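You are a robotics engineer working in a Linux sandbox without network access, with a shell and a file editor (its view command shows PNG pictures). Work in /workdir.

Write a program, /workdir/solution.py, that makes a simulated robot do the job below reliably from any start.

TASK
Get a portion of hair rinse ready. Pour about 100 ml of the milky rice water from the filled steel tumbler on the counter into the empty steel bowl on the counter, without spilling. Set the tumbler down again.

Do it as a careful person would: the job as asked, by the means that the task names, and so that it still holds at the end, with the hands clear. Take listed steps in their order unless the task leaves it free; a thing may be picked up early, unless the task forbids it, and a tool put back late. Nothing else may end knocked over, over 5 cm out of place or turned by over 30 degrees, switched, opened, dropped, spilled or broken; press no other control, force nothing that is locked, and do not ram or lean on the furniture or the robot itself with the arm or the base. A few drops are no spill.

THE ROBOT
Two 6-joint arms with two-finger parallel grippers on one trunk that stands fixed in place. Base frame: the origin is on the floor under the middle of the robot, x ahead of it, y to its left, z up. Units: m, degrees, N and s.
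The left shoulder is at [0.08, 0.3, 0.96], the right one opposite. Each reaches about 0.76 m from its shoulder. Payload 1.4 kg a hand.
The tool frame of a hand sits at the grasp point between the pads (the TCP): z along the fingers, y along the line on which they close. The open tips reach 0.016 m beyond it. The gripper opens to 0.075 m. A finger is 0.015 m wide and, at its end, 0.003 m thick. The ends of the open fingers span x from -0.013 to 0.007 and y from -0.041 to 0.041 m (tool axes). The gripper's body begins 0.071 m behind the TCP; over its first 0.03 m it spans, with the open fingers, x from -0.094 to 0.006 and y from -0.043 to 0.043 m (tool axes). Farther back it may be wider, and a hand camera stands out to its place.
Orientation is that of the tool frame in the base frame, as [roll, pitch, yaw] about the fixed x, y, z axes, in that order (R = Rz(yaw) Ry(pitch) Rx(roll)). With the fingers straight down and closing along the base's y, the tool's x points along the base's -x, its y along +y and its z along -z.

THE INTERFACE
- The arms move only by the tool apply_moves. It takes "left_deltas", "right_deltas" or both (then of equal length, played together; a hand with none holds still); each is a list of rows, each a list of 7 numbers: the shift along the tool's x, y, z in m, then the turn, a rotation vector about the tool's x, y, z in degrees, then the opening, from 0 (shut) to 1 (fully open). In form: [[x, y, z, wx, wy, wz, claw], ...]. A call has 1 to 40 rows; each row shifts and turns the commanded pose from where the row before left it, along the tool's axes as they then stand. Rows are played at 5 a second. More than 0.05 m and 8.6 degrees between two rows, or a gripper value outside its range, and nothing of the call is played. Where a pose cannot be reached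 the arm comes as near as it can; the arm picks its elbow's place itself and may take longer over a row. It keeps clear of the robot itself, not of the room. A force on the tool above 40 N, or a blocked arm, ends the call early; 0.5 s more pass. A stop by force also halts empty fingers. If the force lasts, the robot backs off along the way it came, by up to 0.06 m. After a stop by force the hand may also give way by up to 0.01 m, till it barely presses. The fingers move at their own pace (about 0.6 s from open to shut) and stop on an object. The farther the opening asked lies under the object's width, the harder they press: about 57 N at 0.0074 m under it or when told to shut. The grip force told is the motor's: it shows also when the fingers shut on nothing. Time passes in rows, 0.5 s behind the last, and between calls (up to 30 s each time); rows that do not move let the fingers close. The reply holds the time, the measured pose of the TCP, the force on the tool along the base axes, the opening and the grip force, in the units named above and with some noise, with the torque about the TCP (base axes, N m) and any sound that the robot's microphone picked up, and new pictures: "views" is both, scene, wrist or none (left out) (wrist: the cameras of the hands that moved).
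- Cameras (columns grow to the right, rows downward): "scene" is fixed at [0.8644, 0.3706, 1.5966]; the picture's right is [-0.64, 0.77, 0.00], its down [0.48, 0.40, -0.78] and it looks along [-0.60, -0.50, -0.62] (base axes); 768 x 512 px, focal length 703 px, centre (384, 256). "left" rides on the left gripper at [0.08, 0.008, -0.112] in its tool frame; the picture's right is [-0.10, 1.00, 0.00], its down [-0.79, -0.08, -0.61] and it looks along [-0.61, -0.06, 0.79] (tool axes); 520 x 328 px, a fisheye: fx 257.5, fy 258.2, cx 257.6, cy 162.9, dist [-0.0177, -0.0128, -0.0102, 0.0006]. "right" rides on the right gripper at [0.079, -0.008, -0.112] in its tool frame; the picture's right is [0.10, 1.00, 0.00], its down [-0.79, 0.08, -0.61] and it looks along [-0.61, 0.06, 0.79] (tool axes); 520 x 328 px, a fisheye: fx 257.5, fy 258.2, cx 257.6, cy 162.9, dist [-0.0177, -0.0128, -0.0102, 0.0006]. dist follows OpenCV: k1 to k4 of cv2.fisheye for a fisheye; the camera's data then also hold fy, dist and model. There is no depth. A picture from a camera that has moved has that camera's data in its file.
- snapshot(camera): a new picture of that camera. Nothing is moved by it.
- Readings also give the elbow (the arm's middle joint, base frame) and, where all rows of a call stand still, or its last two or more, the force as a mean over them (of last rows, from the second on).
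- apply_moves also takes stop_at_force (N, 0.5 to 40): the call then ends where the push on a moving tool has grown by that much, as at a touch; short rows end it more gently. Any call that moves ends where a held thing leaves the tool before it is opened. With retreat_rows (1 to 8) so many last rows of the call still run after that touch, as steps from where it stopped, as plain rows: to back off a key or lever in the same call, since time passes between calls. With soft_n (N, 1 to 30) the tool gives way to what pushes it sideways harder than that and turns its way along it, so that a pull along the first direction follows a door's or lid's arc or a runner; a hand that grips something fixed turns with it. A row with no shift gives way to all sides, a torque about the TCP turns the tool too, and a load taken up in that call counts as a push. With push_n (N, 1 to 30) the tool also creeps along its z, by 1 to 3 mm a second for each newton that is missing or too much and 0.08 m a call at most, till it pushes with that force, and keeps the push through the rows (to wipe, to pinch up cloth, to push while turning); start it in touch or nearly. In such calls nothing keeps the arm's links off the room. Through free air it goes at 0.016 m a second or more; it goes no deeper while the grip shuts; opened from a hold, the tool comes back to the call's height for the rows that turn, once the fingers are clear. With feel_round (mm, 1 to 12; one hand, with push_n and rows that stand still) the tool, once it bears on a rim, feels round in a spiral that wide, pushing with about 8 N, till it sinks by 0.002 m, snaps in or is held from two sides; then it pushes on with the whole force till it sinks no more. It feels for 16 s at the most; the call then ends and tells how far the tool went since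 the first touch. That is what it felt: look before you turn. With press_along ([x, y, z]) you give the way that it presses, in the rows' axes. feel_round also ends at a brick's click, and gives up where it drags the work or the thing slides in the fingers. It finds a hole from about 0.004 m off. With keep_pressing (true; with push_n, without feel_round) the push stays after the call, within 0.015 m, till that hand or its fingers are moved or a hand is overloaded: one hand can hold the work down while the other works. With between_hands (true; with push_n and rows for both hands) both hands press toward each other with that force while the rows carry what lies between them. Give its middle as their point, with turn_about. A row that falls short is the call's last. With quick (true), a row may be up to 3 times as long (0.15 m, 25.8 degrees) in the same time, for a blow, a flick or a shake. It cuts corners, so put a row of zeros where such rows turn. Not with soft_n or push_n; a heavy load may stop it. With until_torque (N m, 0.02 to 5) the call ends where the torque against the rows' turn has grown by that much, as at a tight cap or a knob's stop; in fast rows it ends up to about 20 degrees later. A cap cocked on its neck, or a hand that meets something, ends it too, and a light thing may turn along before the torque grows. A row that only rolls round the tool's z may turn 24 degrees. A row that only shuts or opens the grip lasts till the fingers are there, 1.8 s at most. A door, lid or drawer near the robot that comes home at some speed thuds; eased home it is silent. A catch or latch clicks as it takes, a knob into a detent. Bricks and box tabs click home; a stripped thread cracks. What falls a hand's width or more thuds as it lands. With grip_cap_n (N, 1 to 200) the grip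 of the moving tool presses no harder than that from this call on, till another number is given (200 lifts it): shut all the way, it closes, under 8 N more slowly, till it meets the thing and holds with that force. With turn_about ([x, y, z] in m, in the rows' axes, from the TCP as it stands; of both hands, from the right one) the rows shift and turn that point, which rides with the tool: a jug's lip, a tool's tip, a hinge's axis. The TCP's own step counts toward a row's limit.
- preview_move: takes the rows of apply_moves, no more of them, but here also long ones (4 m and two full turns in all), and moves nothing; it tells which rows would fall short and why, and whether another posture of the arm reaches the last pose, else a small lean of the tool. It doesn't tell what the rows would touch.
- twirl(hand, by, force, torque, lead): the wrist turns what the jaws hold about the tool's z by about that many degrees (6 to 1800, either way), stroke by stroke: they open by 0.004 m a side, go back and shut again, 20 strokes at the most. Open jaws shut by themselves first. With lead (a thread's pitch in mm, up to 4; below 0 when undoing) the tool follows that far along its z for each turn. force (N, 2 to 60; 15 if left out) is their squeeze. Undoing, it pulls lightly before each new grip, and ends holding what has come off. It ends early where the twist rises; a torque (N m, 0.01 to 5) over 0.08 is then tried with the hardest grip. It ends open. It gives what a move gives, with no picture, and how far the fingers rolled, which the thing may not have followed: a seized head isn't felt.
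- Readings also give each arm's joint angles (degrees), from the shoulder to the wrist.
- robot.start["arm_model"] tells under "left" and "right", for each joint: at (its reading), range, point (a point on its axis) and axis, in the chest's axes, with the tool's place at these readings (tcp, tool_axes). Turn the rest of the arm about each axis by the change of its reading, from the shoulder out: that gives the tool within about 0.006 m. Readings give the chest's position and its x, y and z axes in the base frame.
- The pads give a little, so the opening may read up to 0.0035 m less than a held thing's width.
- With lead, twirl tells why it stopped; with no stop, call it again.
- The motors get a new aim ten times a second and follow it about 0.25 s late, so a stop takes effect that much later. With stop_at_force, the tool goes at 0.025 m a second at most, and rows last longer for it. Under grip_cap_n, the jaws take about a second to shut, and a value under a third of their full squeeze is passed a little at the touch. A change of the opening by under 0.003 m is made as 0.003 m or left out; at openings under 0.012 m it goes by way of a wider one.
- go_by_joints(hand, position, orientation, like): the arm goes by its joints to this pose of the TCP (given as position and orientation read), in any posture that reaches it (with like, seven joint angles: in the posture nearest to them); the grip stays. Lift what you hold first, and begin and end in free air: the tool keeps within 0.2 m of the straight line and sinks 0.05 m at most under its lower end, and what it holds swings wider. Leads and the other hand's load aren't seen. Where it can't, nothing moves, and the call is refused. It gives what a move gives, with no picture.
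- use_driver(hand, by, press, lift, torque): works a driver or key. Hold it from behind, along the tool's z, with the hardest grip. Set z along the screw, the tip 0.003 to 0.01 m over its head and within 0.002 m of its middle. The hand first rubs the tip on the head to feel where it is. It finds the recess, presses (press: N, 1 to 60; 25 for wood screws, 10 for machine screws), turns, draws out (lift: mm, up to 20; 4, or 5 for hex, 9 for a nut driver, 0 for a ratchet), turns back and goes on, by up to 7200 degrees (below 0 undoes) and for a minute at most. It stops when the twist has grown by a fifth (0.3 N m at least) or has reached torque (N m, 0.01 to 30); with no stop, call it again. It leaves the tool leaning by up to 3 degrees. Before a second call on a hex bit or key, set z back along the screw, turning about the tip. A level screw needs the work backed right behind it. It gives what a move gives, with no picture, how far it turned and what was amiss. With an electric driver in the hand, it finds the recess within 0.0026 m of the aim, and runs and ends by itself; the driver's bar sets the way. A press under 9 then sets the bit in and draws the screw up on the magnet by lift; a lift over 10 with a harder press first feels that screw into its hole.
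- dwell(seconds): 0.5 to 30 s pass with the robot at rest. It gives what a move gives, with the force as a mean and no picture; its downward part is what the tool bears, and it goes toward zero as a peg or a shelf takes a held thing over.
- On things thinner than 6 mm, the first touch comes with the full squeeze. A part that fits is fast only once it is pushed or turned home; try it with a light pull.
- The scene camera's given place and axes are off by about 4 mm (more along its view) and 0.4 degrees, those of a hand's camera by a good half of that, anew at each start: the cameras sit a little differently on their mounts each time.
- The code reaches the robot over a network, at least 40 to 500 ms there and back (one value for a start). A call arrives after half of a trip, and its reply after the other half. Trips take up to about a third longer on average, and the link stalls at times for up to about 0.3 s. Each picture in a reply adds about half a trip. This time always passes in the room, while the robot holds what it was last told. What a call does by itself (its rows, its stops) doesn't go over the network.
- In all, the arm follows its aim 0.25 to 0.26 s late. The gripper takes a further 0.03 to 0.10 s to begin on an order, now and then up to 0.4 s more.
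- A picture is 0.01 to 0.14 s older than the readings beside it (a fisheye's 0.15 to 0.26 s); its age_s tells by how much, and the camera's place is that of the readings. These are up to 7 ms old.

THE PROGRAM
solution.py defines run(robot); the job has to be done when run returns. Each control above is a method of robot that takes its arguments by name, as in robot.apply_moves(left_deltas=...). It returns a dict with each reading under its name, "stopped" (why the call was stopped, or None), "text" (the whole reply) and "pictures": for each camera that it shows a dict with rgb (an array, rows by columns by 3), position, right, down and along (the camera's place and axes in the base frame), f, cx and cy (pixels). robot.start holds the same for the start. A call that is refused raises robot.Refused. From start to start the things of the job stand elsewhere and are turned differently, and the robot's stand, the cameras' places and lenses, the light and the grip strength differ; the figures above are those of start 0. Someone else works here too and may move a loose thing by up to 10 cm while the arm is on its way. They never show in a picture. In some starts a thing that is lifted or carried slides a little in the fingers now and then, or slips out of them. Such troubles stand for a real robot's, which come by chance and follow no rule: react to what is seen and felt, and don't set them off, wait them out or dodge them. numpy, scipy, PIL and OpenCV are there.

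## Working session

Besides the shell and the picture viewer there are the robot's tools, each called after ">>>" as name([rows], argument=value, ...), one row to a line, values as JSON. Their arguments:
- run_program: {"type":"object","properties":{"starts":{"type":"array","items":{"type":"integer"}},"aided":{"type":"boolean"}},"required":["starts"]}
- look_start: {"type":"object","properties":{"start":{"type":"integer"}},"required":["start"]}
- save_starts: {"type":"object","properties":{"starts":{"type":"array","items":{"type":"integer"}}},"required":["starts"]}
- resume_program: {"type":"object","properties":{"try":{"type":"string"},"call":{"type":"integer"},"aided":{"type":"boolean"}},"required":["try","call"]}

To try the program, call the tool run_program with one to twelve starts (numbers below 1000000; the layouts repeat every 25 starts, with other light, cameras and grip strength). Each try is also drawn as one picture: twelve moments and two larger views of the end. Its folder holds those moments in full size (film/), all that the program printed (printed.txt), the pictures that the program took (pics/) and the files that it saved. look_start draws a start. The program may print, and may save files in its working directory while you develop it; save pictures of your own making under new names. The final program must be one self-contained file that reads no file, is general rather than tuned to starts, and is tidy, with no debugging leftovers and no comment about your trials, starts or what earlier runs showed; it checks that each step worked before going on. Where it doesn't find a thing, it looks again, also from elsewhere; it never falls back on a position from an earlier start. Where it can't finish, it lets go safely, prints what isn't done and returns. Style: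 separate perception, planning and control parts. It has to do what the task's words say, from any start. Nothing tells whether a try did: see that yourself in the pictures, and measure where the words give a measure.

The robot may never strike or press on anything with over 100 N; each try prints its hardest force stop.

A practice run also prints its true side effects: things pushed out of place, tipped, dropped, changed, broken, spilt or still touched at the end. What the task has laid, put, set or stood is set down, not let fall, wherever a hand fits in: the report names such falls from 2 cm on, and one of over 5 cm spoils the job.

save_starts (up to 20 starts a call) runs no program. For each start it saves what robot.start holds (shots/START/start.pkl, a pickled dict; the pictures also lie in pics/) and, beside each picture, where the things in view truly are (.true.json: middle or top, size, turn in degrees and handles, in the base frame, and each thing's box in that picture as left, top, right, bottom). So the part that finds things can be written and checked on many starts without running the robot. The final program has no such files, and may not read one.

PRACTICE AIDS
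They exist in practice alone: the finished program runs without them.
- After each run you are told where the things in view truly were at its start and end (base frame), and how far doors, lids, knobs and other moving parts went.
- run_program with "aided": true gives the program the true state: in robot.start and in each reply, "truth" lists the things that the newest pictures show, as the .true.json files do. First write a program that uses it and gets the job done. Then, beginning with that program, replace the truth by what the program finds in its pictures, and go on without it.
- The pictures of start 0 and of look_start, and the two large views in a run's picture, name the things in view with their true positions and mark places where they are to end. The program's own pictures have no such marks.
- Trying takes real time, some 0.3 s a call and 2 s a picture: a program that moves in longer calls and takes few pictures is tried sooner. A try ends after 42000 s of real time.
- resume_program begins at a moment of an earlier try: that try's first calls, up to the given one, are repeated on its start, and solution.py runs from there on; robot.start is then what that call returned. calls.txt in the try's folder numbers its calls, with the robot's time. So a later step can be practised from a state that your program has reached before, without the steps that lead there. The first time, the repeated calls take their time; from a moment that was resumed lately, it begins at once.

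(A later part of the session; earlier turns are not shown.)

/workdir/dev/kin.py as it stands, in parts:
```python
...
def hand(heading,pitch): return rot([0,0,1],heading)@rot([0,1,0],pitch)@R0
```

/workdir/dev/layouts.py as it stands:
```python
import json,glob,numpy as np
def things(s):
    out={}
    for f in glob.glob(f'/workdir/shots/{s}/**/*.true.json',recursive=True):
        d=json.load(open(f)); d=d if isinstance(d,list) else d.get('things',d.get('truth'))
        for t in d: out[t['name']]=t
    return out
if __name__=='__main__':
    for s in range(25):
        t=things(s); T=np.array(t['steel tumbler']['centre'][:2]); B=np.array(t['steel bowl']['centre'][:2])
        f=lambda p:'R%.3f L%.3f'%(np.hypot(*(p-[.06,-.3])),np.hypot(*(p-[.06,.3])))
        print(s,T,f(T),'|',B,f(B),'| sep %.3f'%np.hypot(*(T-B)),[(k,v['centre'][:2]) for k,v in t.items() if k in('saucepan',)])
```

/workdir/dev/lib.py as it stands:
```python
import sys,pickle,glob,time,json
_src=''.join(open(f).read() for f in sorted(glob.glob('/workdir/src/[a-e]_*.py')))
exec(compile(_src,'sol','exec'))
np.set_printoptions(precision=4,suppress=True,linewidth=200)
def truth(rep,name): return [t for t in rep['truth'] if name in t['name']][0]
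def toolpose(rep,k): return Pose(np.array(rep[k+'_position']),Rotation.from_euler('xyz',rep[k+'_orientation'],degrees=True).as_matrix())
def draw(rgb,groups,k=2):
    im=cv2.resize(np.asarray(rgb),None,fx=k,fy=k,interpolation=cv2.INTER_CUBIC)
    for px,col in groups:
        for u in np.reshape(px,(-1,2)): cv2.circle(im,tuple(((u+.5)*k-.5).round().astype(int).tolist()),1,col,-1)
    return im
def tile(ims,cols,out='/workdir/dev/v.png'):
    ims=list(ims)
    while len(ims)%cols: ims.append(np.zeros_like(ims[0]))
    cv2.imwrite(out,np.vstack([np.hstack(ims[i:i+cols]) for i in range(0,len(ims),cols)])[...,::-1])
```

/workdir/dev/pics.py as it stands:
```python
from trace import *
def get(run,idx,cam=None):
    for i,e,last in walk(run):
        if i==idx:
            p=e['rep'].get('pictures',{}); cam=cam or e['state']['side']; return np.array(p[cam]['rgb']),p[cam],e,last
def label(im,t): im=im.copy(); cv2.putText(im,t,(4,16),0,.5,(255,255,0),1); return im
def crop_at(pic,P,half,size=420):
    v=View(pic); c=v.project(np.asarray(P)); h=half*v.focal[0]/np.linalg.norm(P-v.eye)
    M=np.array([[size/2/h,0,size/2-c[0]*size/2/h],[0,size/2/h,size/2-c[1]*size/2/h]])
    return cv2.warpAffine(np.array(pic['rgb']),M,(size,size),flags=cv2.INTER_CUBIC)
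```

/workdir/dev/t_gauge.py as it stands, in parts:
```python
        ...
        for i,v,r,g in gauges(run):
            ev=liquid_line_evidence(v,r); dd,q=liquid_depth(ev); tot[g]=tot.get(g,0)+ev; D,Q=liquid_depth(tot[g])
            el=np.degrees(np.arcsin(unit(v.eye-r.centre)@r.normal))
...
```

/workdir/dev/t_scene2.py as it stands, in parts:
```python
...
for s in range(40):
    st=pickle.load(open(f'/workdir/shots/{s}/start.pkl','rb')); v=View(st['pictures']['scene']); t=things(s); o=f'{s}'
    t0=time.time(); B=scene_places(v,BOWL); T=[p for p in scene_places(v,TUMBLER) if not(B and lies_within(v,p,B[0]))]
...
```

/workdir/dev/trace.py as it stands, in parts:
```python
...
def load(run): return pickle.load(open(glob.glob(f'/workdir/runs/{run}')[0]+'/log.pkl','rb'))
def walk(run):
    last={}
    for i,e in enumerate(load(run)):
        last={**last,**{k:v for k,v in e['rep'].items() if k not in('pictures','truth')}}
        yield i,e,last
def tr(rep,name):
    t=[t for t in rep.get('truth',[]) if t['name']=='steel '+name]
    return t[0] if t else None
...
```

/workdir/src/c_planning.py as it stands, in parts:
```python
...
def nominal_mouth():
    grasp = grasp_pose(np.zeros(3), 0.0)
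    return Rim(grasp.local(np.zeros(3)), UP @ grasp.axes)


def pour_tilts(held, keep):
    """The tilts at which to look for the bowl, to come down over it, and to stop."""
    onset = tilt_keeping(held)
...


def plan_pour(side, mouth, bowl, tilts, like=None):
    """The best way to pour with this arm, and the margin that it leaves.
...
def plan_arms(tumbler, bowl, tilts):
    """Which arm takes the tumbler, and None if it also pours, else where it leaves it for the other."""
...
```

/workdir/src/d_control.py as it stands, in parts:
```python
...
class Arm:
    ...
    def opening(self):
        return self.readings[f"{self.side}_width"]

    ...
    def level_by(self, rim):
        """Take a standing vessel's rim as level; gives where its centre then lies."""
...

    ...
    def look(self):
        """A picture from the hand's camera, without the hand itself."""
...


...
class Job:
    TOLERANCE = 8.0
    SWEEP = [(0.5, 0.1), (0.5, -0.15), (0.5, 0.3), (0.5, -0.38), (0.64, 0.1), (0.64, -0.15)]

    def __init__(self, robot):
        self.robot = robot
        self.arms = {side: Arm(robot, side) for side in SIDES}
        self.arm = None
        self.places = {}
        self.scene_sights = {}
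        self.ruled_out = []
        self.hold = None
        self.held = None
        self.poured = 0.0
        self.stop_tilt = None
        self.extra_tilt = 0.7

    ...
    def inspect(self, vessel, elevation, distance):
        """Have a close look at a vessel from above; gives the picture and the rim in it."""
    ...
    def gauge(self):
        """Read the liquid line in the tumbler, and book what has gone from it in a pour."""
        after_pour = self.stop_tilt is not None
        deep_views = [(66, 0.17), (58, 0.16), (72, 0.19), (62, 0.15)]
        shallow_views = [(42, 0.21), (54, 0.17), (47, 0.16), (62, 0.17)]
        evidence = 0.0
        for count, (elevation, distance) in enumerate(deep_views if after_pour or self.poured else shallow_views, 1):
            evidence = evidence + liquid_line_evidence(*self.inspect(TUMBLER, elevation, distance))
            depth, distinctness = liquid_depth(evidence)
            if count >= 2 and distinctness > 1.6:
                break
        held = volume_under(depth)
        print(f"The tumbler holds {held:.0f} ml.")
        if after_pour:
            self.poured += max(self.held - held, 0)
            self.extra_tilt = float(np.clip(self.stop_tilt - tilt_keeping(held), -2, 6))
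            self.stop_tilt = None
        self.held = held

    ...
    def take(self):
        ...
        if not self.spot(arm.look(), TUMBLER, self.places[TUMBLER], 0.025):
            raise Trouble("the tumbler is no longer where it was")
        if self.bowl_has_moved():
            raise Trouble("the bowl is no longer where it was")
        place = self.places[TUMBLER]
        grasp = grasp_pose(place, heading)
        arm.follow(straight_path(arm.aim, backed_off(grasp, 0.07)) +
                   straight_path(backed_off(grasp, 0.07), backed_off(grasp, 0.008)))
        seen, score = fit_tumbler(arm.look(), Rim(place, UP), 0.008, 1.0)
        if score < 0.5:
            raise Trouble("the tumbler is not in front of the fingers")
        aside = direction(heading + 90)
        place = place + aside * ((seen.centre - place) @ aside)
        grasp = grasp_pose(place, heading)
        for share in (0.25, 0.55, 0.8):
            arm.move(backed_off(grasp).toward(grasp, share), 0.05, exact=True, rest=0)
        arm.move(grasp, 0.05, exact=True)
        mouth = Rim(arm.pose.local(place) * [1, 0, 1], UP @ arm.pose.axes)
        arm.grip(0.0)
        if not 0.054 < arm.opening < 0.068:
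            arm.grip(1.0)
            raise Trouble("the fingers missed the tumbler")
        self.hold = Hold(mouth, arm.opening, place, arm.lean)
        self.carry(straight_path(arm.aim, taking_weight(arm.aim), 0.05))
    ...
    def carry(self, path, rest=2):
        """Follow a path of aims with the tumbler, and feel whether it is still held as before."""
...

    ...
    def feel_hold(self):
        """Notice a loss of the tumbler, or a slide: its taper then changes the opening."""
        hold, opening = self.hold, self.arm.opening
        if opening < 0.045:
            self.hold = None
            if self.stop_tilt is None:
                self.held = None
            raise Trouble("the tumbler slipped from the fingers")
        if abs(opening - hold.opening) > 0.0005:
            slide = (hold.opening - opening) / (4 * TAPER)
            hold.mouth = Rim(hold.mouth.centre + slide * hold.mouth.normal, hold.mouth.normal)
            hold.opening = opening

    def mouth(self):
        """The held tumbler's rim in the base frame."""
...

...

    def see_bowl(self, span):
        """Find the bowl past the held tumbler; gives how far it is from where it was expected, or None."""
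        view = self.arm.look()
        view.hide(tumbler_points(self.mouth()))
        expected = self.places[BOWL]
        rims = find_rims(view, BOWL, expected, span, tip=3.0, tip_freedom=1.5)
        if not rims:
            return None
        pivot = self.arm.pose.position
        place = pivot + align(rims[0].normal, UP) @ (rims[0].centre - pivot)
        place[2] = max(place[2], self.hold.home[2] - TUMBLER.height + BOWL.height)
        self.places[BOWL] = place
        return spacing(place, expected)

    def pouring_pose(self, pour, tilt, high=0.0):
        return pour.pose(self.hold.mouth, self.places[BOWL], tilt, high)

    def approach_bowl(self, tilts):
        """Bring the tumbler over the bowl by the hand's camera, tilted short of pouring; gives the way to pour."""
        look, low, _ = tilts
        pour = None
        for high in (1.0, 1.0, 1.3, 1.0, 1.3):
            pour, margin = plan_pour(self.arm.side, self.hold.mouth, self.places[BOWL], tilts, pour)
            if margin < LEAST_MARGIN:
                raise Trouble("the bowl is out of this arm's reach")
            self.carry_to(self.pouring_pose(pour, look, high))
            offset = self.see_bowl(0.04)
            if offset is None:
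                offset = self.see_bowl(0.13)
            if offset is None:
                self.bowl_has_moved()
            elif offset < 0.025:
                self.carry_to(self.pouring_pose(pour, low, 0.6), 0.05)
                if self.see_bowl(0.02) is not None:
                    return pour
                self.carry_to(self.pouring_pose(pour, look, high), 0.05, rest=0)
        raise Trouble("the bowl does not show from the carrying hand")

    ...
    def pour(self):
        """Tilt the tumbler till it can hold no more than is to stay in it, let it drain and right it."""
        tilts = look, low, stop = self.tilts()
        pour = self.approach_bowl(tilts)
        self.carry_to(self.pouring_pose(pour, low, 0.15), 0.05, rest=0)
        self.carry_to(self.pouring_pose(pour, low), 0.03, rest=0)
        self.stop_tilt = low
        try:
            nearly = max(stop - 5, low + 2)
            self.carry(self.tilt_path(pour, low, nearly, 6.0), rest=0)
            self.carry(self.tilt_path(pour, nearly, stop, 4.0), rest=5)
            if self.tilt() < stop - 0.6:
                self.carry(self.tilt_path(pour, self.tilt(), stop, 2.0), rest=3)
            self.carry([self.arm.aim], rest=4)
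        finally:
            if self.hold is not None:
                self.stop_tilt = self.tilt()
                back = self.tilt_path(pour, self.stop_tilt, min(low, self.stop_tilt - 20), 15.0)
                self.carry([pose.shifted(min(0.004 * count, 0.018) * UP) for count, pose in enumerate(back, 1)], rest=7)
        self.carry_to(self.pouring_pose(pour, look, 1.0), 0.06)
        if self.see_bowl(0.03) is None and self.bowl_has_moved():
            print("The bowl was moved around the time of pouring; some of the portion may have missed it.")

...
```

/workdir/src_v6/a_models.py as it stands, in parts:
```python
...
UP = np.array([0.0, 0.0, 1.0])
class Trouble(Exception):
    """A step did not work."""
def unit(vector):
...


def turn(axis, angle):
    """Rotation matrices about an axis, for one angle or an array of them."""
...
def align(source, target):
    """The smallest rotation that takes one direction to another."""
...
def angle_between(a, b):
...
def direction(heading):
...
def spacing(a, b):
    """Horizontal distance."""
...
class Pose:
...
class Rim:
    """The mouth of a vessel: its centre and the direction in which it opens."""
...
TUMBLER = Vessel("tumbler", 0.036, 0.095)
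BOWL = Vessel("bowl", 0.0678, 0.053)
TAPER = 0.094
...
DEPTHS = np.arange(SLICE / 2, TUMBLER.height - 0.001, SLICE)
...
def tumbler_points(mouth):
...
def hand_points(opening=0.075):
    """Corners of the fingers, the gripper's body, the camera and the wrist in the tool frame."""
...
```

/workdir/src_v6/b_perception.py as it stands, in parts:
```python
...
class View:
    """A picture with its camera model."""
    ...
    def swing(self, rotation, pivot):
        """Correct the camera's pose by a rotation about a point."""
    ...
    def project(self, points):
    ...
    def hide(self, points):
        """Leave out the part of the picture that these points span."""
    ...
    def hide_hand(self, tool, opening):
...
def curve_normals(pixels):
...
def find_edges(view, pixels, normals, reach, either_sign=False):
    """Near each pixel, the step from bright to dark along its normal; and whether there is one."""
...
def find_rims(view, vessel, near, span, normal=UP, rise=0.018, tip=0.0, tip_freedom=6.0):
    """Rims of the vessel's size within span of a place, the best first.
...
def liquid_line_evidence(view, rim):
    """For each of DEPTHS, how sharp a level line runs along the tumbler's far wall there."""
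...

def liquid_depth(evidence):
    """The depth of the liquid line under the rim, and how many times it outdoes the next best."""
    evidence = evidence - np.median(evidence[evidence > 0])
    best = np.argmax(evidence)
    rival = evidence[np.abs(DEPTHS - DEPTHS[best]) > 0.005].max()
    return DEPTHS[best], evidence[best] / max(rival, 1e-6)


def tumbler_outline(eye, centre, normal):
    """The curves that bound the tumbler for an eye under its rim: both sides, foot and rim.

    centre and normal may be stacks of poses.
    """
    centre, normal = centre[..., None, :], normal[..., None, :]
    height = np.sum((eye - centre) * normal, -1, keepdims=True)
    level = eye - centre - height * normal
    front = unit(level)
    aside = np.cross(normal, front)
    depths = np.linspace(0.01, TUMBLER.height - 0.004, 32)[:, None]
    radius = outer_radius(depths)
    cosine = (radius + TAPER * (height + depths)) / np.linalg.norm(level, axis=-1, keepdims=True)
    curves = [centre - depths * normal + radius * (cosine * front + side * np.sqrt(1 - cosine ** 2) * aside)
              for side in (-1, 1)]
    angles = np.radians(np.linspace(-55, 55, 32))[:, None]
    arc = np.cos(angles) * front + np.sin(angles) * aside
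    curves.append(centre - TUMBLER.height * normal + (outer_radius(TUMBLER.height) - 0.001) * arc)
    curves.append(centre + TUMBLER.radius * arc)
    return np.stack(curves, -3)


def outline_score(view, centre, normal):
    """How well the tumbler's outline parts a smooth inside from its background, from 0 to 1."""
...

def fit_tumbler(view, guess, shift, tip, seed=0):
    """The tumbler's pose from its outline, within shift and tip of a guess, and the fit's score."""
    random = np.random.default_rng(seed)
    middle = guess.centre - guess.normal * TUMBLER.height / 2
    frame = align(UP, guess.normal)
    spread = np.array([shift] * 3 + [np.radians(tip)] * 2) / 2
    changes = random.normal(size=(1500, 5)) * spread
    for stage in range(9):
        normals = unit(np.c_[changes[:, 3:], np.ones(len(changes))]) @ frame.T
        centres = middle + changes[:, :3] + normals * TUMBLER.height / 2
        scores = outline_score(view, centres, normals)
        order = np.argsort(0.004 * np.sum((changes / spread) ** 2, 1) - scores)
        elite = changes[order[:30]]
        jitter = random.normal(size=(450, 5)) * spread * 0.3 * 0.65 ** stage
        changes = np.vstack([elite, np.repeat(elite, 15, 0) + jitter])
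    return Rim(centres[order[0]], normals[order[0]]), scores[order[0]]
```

View /workdir/dev/v.png

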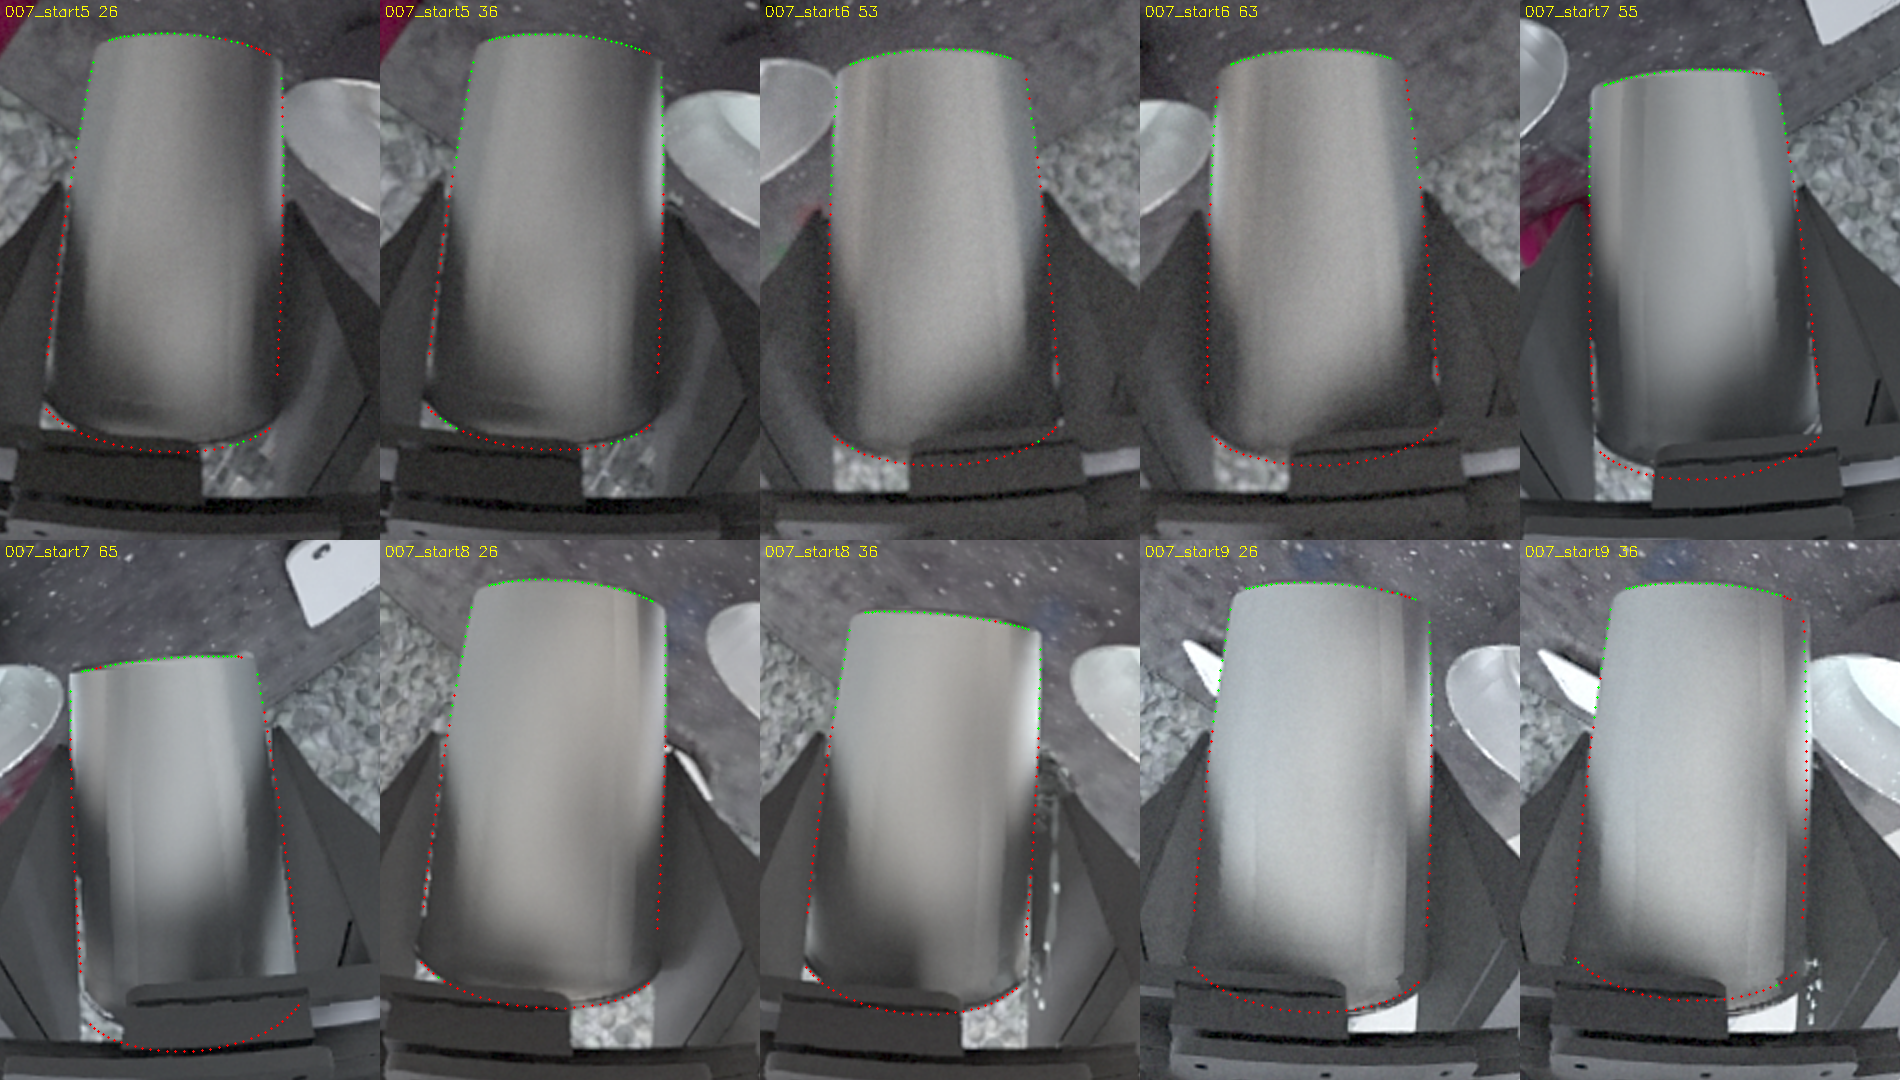

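```bash
cd /workdir; python3 - <<'EOF'
p='src/b_perception.py'; s=open(p).read()
a=s.index('def liquid_depth(evidence):'); b=s.index('def tumbler_outline(')
s=s[:a]+'''def liquid_depth(evidences):
    """The depth of the liquid line from several pictures, and how many times it outdoes the next best."""
    evidences = [evidence - np.median(evidence[evidence > 0]) for evidence in evidences]
    total = sum(ndimage.maximum_filter1d(evidence, 13) for evidence in evidences)
    apart = np.abs(DEPTHS - DEPTHS[np.argmax(ndimage.gaussian_filter1d(total, 4))])
    peaks = [np.argmax(np.where(apart < 0.006, evidence, -np.inf)) for evidence in evidences]
    weights = [max(evidence[peak], 1e-6) for evidence, peak in zip(evidences, peaks)]
    return np.average(DEPTHS[peaks], weights=weights), total.max() / max(total[apart > 0.008].max(), 1e-6)


'''+s[b:]
a=s.index('def fit_tumbler(')
s=s[:a]+'''def fit_tumbler(view, guess, aside, shifts, roll):
    """The tumbler's rim from its outline near a guess, and the fit's score.

    It may be shifted by about so much ahead, aside and along its axis, and rolled by about so
    much to the side. How it tips toward the camera hardly shows, and is kept as guessed.
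    """
    aside = unit(aside - (aside @ guess.normal) * guess.normal)
    steps = np.array([np.cross(aside, guess.normal), aside, guess.normal]) * np.array(shifts)[:, None]

    def posed(change):
        normal = unit(guess.normal + np.radians(roll) * change[..., 3:] * aside)
        return guess.centre + change[..., :3] @ steps + (normal - guess.normal) * TUMBLER.height / 2, normal

    def drawn(change):
        return view.project(tumbler_outline(view.eye, *posed(change)))

    random = np.random.default_rng(0)
    changes = 0.8 * random.normal(size=(1500, 4))
    for stage in range(7):
        scores = outline_score(view, *posed(changes))
        order = np.argsort(0.006 * np.sum(changes ** 2, 1) - scores)
        elite = changes[order[:30]]
        changes = np.vstack([elite, np.repeat(elite, 15, 0) + 0.25 * 0.65 ** stage * random.normal(size=(450, 4))])
    best = elite[0]
    for reach in (2.5, 1.5, 1.5):
        normals = curve_normals(drawn(best)).reshape(-1, 2)
        edges, found = find_edges(view, drawn(best).reshape(-1, 2), normals, reach, either_sign=True)

        def misfit(trial):
            return np.r_[np.sum((drawn(trial).reshape(-1, 2) - edges) * normals, 1)[found], 0.7 * trial]

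        best = least_squares(misfit, best, loss="cauchy", f_scale=0.6).x
    return Rim(*posed(best)), scores[order[0]]
'''
open(p,'w').write(s)
EOF
cd dev; cat > t_roll.py <<'EOF'
from pics import *
import os
E=[];S=[]
for d in sorted(sum((glob.glob('/workdir/runs/'+a) for a in sys.argv[1:]),[])):
    run=os.path.basename(d); prev=None
    for i,e,l in walk(run):
        if e['kind']!='snap' or not(e['tag'].endswith('see_bowl') or e['tag']=='take'): continue
        st=e['state']; k=st['side']; P=toolpose(l,k); P=Pose(P.position,st['lean']@P.axes)
        v=View(e['rep']['pictures'][k]); v.swing(st['lean'],P.position); v.hide_hand(P,l[k+'_width']); t=tr(e['rep'],'tumbler')
        if e['tag']=='take':
            pl=st['places']['tumbler']
            if P.position[2]>pl[2]: continue
            g=Rim(pl,UP); m2,sc=fit_tumbler(v,g,P.axes[:,1],(.004,.004,.004),1.)
            fs=[fit_tumbler(v,Rim(pl+P.axes[:,1]*a+unit(P.axes[:,2]*[1,1,0])*b,UP),P.axes[:,1],(.004,.004,.004),1.)[1] for a,b in((.03,0),(-.03,0),(.08,0),(-.08,0),(0,.05))]
            print(f"   {run} {i} take sc {sc:.2f} false {np.round(fs,2)} d {((m2.centre-pl)@np.c_[unit(P.axes[:,2]*[1,1,0]),P.axes[:,1],UP]*1000).round(1)}"); continue
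        m=Rim(P.carry(st['mouth'][0]),P.axes@st['mouth'][1])
        m2,sc=fit_tumbler(v,m,P.axes[:,1],(.004,.003,.008),4.)
        v.hide(tumbler_points(m))
        r=find_rims(v,BOWL,st['places']['bowl'],.04,tip=6.,tip_freedom=6.)
        if not r: continue
        a=[angle_between(m.normal,UP),angle_between(m.normal,r[0].normal),angle_between(m2.normal,r[0].normal)]; E.append(np.array(a)-t['tilt'])
        print(f"{run} {i} err {E[-1].round(1)} shift {((m2.centre-m.centre)@np.c_[np.cross(P.axes[:,1],m.normal),P.axes[:,1],m.normal]*1000).round(1)} sc {sc:.2f} w{l[k+'_width']*1000:.1f}")
E=np.array(E); print(E.mean(0),E.std(0))
EOF
python3 t_roll.py '006*' '007*'; sed -i 's/dd,q=liquid_depth(ev); tot\[g\]=tot.get(g,0)+ev;/dd,q=liquid_depth([ev]); tot[g]=tot.get(g,[])+[ev];/' t_gauge.py; python3 t_gauge.py '006*' '007*'
```

```text
   006_start0 16 take sc 0.75 false [0.25 0.29 0.21 0.24 0.5 ] d [ 0.3 -0.9  0.9]
006_start0 24 err [0.5 1.6 0.9] shift [3.  1.5 1.9] sc 0.80 w64.4
006_start0 26 err [0.3 1.3 0.5] shift [2.7 1.8 1.6] sc 0.71 w64.4
   006_start1 16 take sc 0.73 false [0.33 0.36 0.33 0.22 0.56] d [ 5.9 -2.3 -3. ]
006_start1 24 err [-1.8  0.6  0.5] shift [ 5.7 -2.1 -3.3] sc 0.73 w61.7
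006_start1 26 err [-1.8 -0.   0. ] shift [ 6.3 -2.2 -3.1] sc 0.66 w61.7
   006_start2 16 take sc 0.74 false [0.31 0.32 0.3  0.26 0.49] d [ 2.4  1.6 -1. ]
   006_start2 33 take sc 0.73 false [0.34 0.38 0.34 0.28 0.55] d [ 6.2  0.6 -1.3]
   006_start2 58 take sc 0.85 false [0.27 0.38 0.27 0.25 0.56] d [ 6.6 -4.6  2.6]
006_start2 66 err [0.7 0.2 0.1] shift [ 7.6 -0.9  4.5] sc 0.65 w61.2
006_start2 68 err [ 0.3 -0.2 -0.4] shift [ 6.6 -0.5  5.6] sc 0.78 w61.2
   007_start0 17 take sc 0.74 false [0.22 0.3  0.22 0.24 0.43] d [-0.3 -1.2  1. ]
007_start0 26 err [0.5 1.7 0.1] shift [-1.1  1.5  3.2] sc 0.80 w64.4
007_start0 28 err [ 0.3  1.5 -0. ] shift [-0.4  1.3  3.3] sc 0.82 w64.4
007_start0 36 err [1.2 2.3 0.9] shift [-0.2  1.7  3.3] sc 0.77 w64.4
   007_start5 17 take sc 0.73 false [0.31 0.31 0.21 0.23 0.49] d [ 6.3 -0.6 -3.6]
007_start5 26 err [-0.8 -1.  -0.7] shift [ 7.   0.1 -2. ] sc 0.70 w62.2
007_start5 28 err [-0.  -0.6  0.6] shift [ 9.   1.1 -2.5] sc 0.71 w62.2
007_start5 36 err [-0.6 -0.5 -0.3] shift [ 6.3  0.1 -1.5] sc 0.73 w62.2
   007_start6 17 take sc 0.70 false [0.36 0.41 0.35 0.26 0.53] d [ 2.3  5.4 -0.7]
   007_start6 44 take sc 0.72 false [0.28 0.35 0.27 0.19 0.48] d [ 4.2 -2.  -0.6]
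007_start6 53 err [-1.8 -2.8 -0.5] shift [ 4.6 -1.9  2.3] sc 0.78 w63.6
007_start6 55 err [-1.5 -2.7 -0.1] shift [ 4.4 -1.6  2.2] sc 0.78 w63.6
007_start6 63 err [-1.7 -2.7 -0.1] shift [ 4.7 -1.7  2.2] sc 0.75 w63.6
   007_start7 17 take sc 0.63 false [0.36 0.43 0.38 0.33 0.49] d [1.6 2.2 2.2]
   007_start7 46 take sc 0.81 false [0.29 0.37 0.25 0.33 0.54] d [ 3.4  3.8 -5.4]
007_start7 55 err [-2.2 -2.3 -1.3] shift [ 3.5 -1.   0.6] sc 0.81 w60.5
007_start7 57 err [-2.1 -2.6 -1.3] shift [ 4.  -1.9  0.2] sc 0.76 w60.5
007_start7 65 err [-2.6 -2.6 -2.5] shift [ 4.5 -0.9  3.7] sc 0.73 w57.4
   007_start8 17 take sc 0.72 false [0.42 0.28 0.35 0.27 0.54] d [0.9 1.5 0.1]
007_start8 26 err [0.5 1.3 0.6] shift [ 1.6 -0.6  2.2] sc 0.83 w63.8
007_start8 28 err [0.1 1.1 0.2] shift [ 2.2 -0.6  2.4] sc 0.78 w63.8
007_start8 36 err [-2.  -1.2 -1.6] shift [ 3.7 -0.4  0.9] sc 0.86 w60.5
   007_start9 17 take sc 0.76 false [0.31 0.32 0.27 0.26 0.57] d [0.2 0.1 1.7]
007_start9 26 err [-3.5 -1.1 -0.3] shift [-0.6  1.7  4.1] sc 0.83 w63.2
007_start9 28 err [-3.7 -2.7 -2.2] shift [3.3 1.1 3.1] sc 0.84 w63.2
007_start9 36 err [-3.4 -0.8  0.2] shift [2.9 1.6 3.1] sc 0.82 w63.2
[-1.0374 -0.5046 -0.2842] [1.4422 1.6611 0.904 ]
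006_start0 | g1 e41 36.1(1.9)>36.1(1.9) | g1 e54 36.4(3.6)>36.3(2.9) | g2 e62 71.9(3.7)>71.9(3.7) | g2 e54 73.6(4.4)>72.7(3.6) | g2 e73 75.4(1.9)>73.1(3.0)
006_start1 | g1 e45 38.4(2.1)>38.4(2.1) | g1 e55 36.9(4.4)>37.6(3.0) | g2 e65 80.4(1.9)>80.4(1.9) | g2 e58 78.4(3.0)>79.2(2.4) | g2 e73 79.4(1.8)>79.2(2.3)
006_start2 | g1 e41 33.6(5.3)>33.6(5.3) | g1 e54 33.6(4.6)>33.6(5.1) | g2 e63 72.6(2.5)>72.6(2.5) | g2 e62 72.9(1.7)>72.7(2.6)
007_start0 | g1 e41 36.4(1.7)>36.4(1.7) | g1 e53 36.4(3.9)>36.4(2.7) | g2 e63 72.9(2.6)>72.9(2.6) | g2 e54 73.4(4.3)>73.1(3.3)
007_start5 | g1 e43 33.4(2.8)>33.4(2.8) | g1 e56 33.4(4.6)>33.4(4.0) | g2 e65 71.4(1.6)>71.4(1.6) | g2 e58 69.9(3.0)>70.7(2.0)
007_start6 | g1 e33 33.4(3.3)>33.4(3.3) | g1 e45 33.1(7.7)>33.2(5.9) | g2 e63 76.1(2.5)>76.1(2.5) | g2 e60 77.9(2.4)>76.9(2.5)
007_start7 | g1 e38 36.4(2.8)>36.4(2.8) | g1 e47 35.4(7.6)>35.9(3.9) | g2 e60 75.1(3.0)>75.1(3.0) | g2 e59 75.1(4.6)>75.1(4.3)
007_start8 | g1 e35 32.9(2.2)>32.9(2.2) | g1 e52 33.1(5.3)>33.0(4.1) | g2 e63 73.1(2.2)>73.1(2.2) | g2 e59 78.9(3.1)>75.8(2.2)
007_start9 | g1 e39 36.6(1.9)>36.6(1.9) | g1 e51 36.4(10.5)>36.5(3.7) | g2 e57 79.1(3.9)>79.1(3.9) | g2 e51 81.1(10.9)>80.0(5.4)
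```

```bash
cd /workdir; python3 - <<'EOF'
p='src/d_control.py'; s=open(p).read()
def rep(a,b):
    global s
    assert s.count(a)==1,(a,s.count(a)); s=s.replace(a,b)
rep("self.extra_tilt = 0.7","self.extra_tilt = 1.2")
rep("TOLERANCE = 8.0","TOLERANCE = 10.0")
rep('''        evidence = 0.0
        for count, (elevation, distance) in enumerate(deep_views if after_pour or self.poured else shallow_views, 1):
            evidence = evidence + liquid_line_evidence(*self.inspect(TUMBLER, elevation, distance))
            depth, distinctness = liquid_depth(evidence)
            if count >= 2 and distinctness > 1.6:
                break
''','''        evidences = []
        for elevation, distance in deep_views if after_pour or self.poured else shallow_views:
            evidences.append(liquid_line_evidence(*self.inspect(TUMBLER, elevation, distance)))
            depth, distinctness = liquid_depth(evidences)
            if len(evidences) >= 2 + after_pour and distinctness > 1.8:
                break
        if distinctness < 1.2:
            raise Trouble("no liquid line shows in the tumbler")
''')
rep('''        seen, score = fit_tumbler(arm.look(), Rim(place, UP), 0.008, 1.0)
        if score < 0.5:
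            raise Trouble("the tumbler is not in front of the fingers")
        aside = direction(heading + 90)
''','''        aside = direction(heading + 90)
        seen, score = fit_tumbler(arm.look(), Rim(place, UP), aside, (0.004, 0.004, 0.004), 1.0)
        if score < 0.5:
            raise Trouble("the tumbler is not in front of the fingers")
''')
rep('''        """Notice a loss of the tumbler, or a slide: its taper then changes the opening."""
''','''        """Notice a loss of the tumbler, or a slide.

        The opening tells of a slide: the squeeze drives the tapered wall up between the fingers,
        and the mouth tips away from the hand.
        """
''')
rep('''        if abs(opening - hold.opening) > 0.0005:
            slide = (hold.opening - opening) / (4 * TAPER)
            hold.mouth = Rim(hold.mouth.centre + slide * hold.mouth.normal, hold.mouth.normal)
            hold.opening = opening
''','''        narrowing = hold.opening - opening
        if abs(narrowing) > 0.0005:
            centre = hold.mouth.centre + narrowing / (4 * TAPER) * hold.mouth.normal
            tipping = turn([0, 1, 0], 900 * max(narrowing, 0))
            hold.mouth = Rim(tipping @ centre, tipping @ hold.mouth.normal)
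            hold.opening = opening
''')
a=s.index('    def see_bowl('); b=s.index('    def pouring_pose(')
s=s[:a]+'''    def look_past_tumbler(self):
        """See how the tumbler has rolled between the fingers; gives the picture without it."""
        view, pose, expected = self.arm.look(), self.arm.pose, self.mouth()
        seen, score = fit_tumbler(view, expected, pose.axes[:, 1], (0.004, 0.003, 0.008), 4.0)
        if score > 0.55 and angle_between(seen.normal, expected.normal) < 5:
            rolling = align(self.hold.mouth.normal, seen.normal @ pose.axes)
            self.hold.mouth = Rim(rolling @ self.hold.mouth.centre, rolling @ self.hold.mouth.normal)
        view.hide(tumbler_points(self.mouth()))
        return view

    def see_bowl(self, spans, levelling=False):
        """Find the bowl past the held tumbler; gives how far it is from where it was expected, or None.

        With levelling, its rim also tells how the hand leans in this posture.
        """
        view, expected, pivot = self.look_past_tumbler(), self.places[BOWL], self.arm.pose.position
        for span in spans:
            for rim in find_rims(view, BOWL, expected, span, tip=6.0 if levelling else 3.0):
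                place = pivot + align(rim.normal, UP) @ (rim.centre - pivot)
                place[2] = max(place[2], self.hold.home[2] - TUMBLER.height + BOWL.height)
                self.places[BOWL] = place
                if levelling:
                    self.arm.level_by(rim)
                return spacing(place, expected)
        return None

'''+s[b:]
rep('''            offset = self.see_bowl(0.04)
            if offset is None:
                offset = self.see_bowl(0.13)
''','''            offset = self.see_bowl((0.04, 0.13), levelling=True)
''')
rep("self.see_bowl(0.02)","self.see_bowl((0.02,))")
rep("self.see_bowl(0.03)","self.see_bowl((0.03,))")
rep("self.pouring_pose(pour, low, 0.6), 0.05)","self.pouring_pose(pour, low, 0.7), 0.05)")
open(p,'w').write(s)
EOF
cd dev; python3 -c "
from layouts import things
for s in (5,9,0,1,3,13,16,20,21): print(s,things(s).get('kitchen scale'), things(s)['steel tumbler']['centre'])"; python3 t_pud2.py 007_start0 007_start5 007_start8 007_start9
```

```text
5 None [0.444, -0.19, 0.928]
9 None [0.473, -0.17, 0.928]
0 None [0.466, -0.148, 0.928]
1 None [0.439, 0.068, 0.928]
3 None [0.424, -0.187, 0.928]
13 None [0.361, 0.131, 0.928]
16 None [0.484, -0.02, 0.928]
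20 None [0.461, -0.126, 0.928]
21 None [0.454, 0.014, 0.928]
```

View /workdir/dev/v.png

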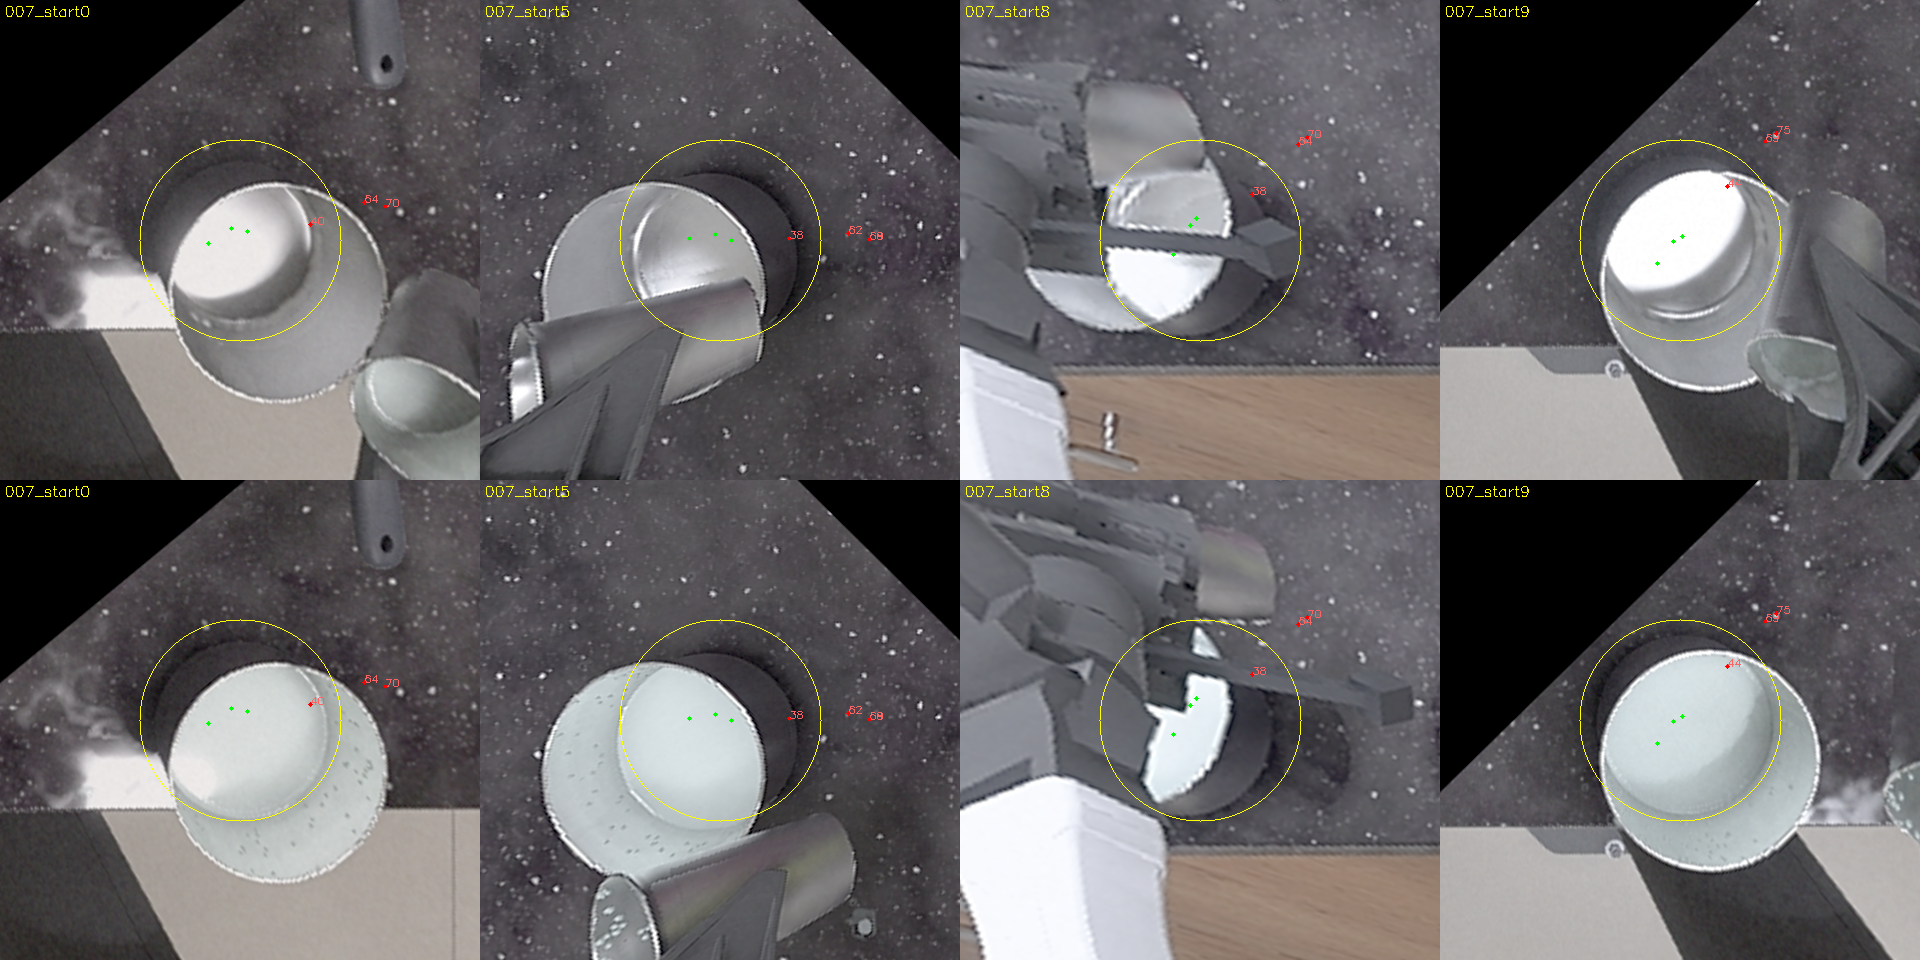

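```bash
cd /workdir/dev; python3 - <<'EOF'
from layouts import things
for s in (0,5,8):
    for k,v in things(s).items(): print(s,k,{a:b for a,b in v.items() if a not in('name','box')})
EOF
ls; cat bird.py | head -40
```

```text
0 steel tumbler {'centre': [0.466, -0.148, 0.928], 'size': [0.069, 0.067, 0.095], 'yaw': 159.0, 'tilt': 0, 'foot_top_z': [0.88, 0.975]}
0 steel bowl {'centre': [0.431, 0.015, 0.906], 'size': [0.132, 0.132, 0.053], 'yaw': 110.0, 'tilt': 0, 'foot_top_z': [0.88, 0.933]}
0 top drawer unit drawer {'centre': [0.602, -0.225, 0.755], 'handles': [[0.357, -0.225, 0.773]], 'moves': 'slides', 'axis': [-1.0, 0.0, 0.0], 'now': 0.0, 'shut_open': [0.0, 0.475]}
0 second drawer unit drawer {'centre': [0.602, -0.225, 0.605], 'handles': [[0.357, -0.225, 0.623]], 'moves': 'slides', 'axis': [-1.0, 0.0, 0.0], 'now': 0.0, 'shut_open': [0.0, 0.475]}
0 right pot cupboard door {'centre': [0.404, 0.251, 0.475], 'handles': [[0.357, 0.404, 0.726]], 'moves': 'turns', 'axis': [0.0, 0.0, 1.0], 'pivot': [0.395, 0.052, 0.474], 'now': 0.0, 'shut_open': [0.0, 94.0]}
0 kitchen scale tare button {'centre': [0.656, 0.557, 0.899], 'handles': [[0.656, 0.557, 0.901]], 'moves': 'slides', 'axis': [0.0, 0.0, -1.0], 'now': -0.0, 'shut_open': [0.0, 0.002]}
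5 steel tumbler {'centre': [0.444, -0.19, 0.928], 'size': [0.069, 0.067, 0.095], 'yaw': 73.0, 'tilt': 0, 'foot_top_z': [0.88, 0.975]}
5 steel bowl {'centre': [0.564, -0.008, 0.906], 'size': [0.132, 0.132, 0.053], 'yaw': 154.0, 'tilt': 0, 'foot_top_z': [0.88, 0.933]}
5 top drawer unit drawer {'centre': [0.552, -0.275, 0.755], 'handles': [[0.307, -0.275, 0.773]], 'moves': 'slides', 'axis': [-1.0, 0.0, 0.0], 'now': 0.0, 'shut_open': [0.0, 0.475]}
5 second drawer unit drawer {'centre': [0.552, -0.275, 0.605], 'handles': [[0.307, -0.275, 0.623]], 'moves': 'slides', 'axis': [-1.0, 0.0, 0.0], 'now': 0.0, 'shut_open': [0.0, 0.475]}
5 kitchen scale tare button {'centre': [0.606, 0.507, 0.899], 'handles': [[0.606, 0.507, 0.901]], 'moves': 'slides', 'axis': [0.0, 0.0, -1.0], 'now': -0.0, 'shut_open': [0.0, 0.002]}
5 right pot cupboard door {'centre': [0.354, 0.201, 0.475], 'handles': [[0.307, 0.354, 0.726]], 'moves': 'turns', 'axis': [0.0, 0.0, 1.0], 'pivot': [0.345, 0.002, 0.474], 'now': 0.0, 'shut_open': [0.0, 94.0]}
8 steel tumbler {'centre': [0.575, -0.099, 0.928], 'size': [0.069, 0.067, 0.095], 'yaw': -92.0, 'tilt': 0, 'foot_top_z': [0.88, 0.975]}
8 steel bowl {'centre': [0.595, 0.049, 0.906], 'size': [0.132, 0.132, 0.053], 'yaw': -119.0, 'tilt': 0, 'foot_top_z': [0.88, 0.933]}
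8 top drawer unit drawer {'centre': [0.752, -0.325, 0.755], 'handles': [[0.507, -0.325, 0.773]], 'moves': 'slides', 'axis': [-1.0, 0.0, 0.0], 'now': 0.0, 'shut_open': [0.0, 0.475]}
8 kitchen scale tare button {'centre': [0.806, 0.457, 0.899], 'handles': [[0.806, 0.457, 0.901]], 'moves': 'slides', 'axis': [0.0, 0.0, -1.0], 'now': -0.0, 'shut_open': [0.0, 0.002]}
bird.py
build.py
crop_b.png
crop_t.png
crops.py
exp1.py
exp2.py
exp3.py
explib.py
feas.py
kin.py
layouts.py
lib.py
per.py
pics.py
sheet.py
sheet0.png
sheet10.png
sheet20.png
sheet30.png
t_bowl.py
t_err.py
t_fing.py
t_gauge.py
t_hold.py
t_lean.py
t_plan.py
t_prof.py
t_pud.py
t_pud2.py
t_rad.py
t_roll.py
t_scene.py
t_scene2.py
t_sum.py
t_tilt.py
t_unwrap.py
table.py
trace.py
v.png
v0.png
v2.png
wrap.py
zoom.py
import sys,pickle,numpy as np,cv2
sys.path.insert(0,'dev')
from per import *
ims=[]
for s in range(25):
    st=pickle.load(open(f'shots/{s}/start.pkl','rb')); v=View(st['pictures']['scene'])
    xs=np.arange(.95,.3,-.002); ys=np.arange(.36,-.42,-.002); X,Y=np.meshgrid(xs,ys,indexing='ij')
    uv=v.project(np.stack([X,Y,np.full_like(X,.955)],-1)).astype(np.float32)
    im=cv2.remap(v.rgb,uv[...,0],uv[...,1],cv2.INTER_LINEAR); im=((im/255.)**.7*255).astype(np.uint8)
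    cv2.putText(im,str(s),(5,20),0,.7,(255,255,0),2); ims.append(im)
cv2.imwrite('dev/v.png',np.vstack([np.hstack(ims[i:i+5]) for i in range(0,25,5)])[...,::-1])
```

```bash
cd /workdir/dev; cat > t_bird.py <<'EOF'
from lib import *
from layouts import things
tilts=pour_tilts(140,40); ims=[]
for s in range(25):
    st=pickle.load(open(f'/workdir/shots/{s}/start.pkl','rb')); v=View(st['pictures']['scene'])
    t=things(s); T=np.r_[t['steel tumbler']['centre'][:2],.975]; B=np.r_[t['steel bowl']['centre'][:2],.933]
    xs=np.arange(.9,.3,-.002); ys=np.arange(.38,-.4,-.002); X,Y=np.meshgrid(xs,ys,indexing='ij')
    uv=v.project(np.stack([X,Y,np.full_like(X,.955)],-1)).astype(np.float32)
    im=cv2.remap(np.array(st['pictures']['scene']['rgb']),uv,None,cv2.INTER_LINEAR); im=((im/255.)**.6*255).astype(np.uint8)
    k,spot=plan_arms(T,B,tilts)
    if spot is not None: k='left' if k=='right' else 'right'
    m=nominal_mouth(); p,_=plan_pour(k,m,B,tilts); pts=[]
    for th,h in((30,1),(40,.7),(40,0),(55,0),(72,0)):
        P=p.pose(m,B,th,h); pts.append(P.carry(np.vstack([tumbler_points(m),hand_points(.062)])))
    pts=np.vstack(pts); pts=pts[pts[:,2]<.985]
    cv2.polylines(im,[cv2.convexHull(np.c_[(.38-pts[:,1])/.002,(.9-pts[:,0])/.002].astype(np.int32))],True,(255,0,0),1)
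    cv2.putText(im,f'{s} {k[0]}',(5,20),0,.7,(255,255,0),2); ims.append(im)
tile(ims,5)
EOF
python3 t_bird.py
```

```text
(no output)
```

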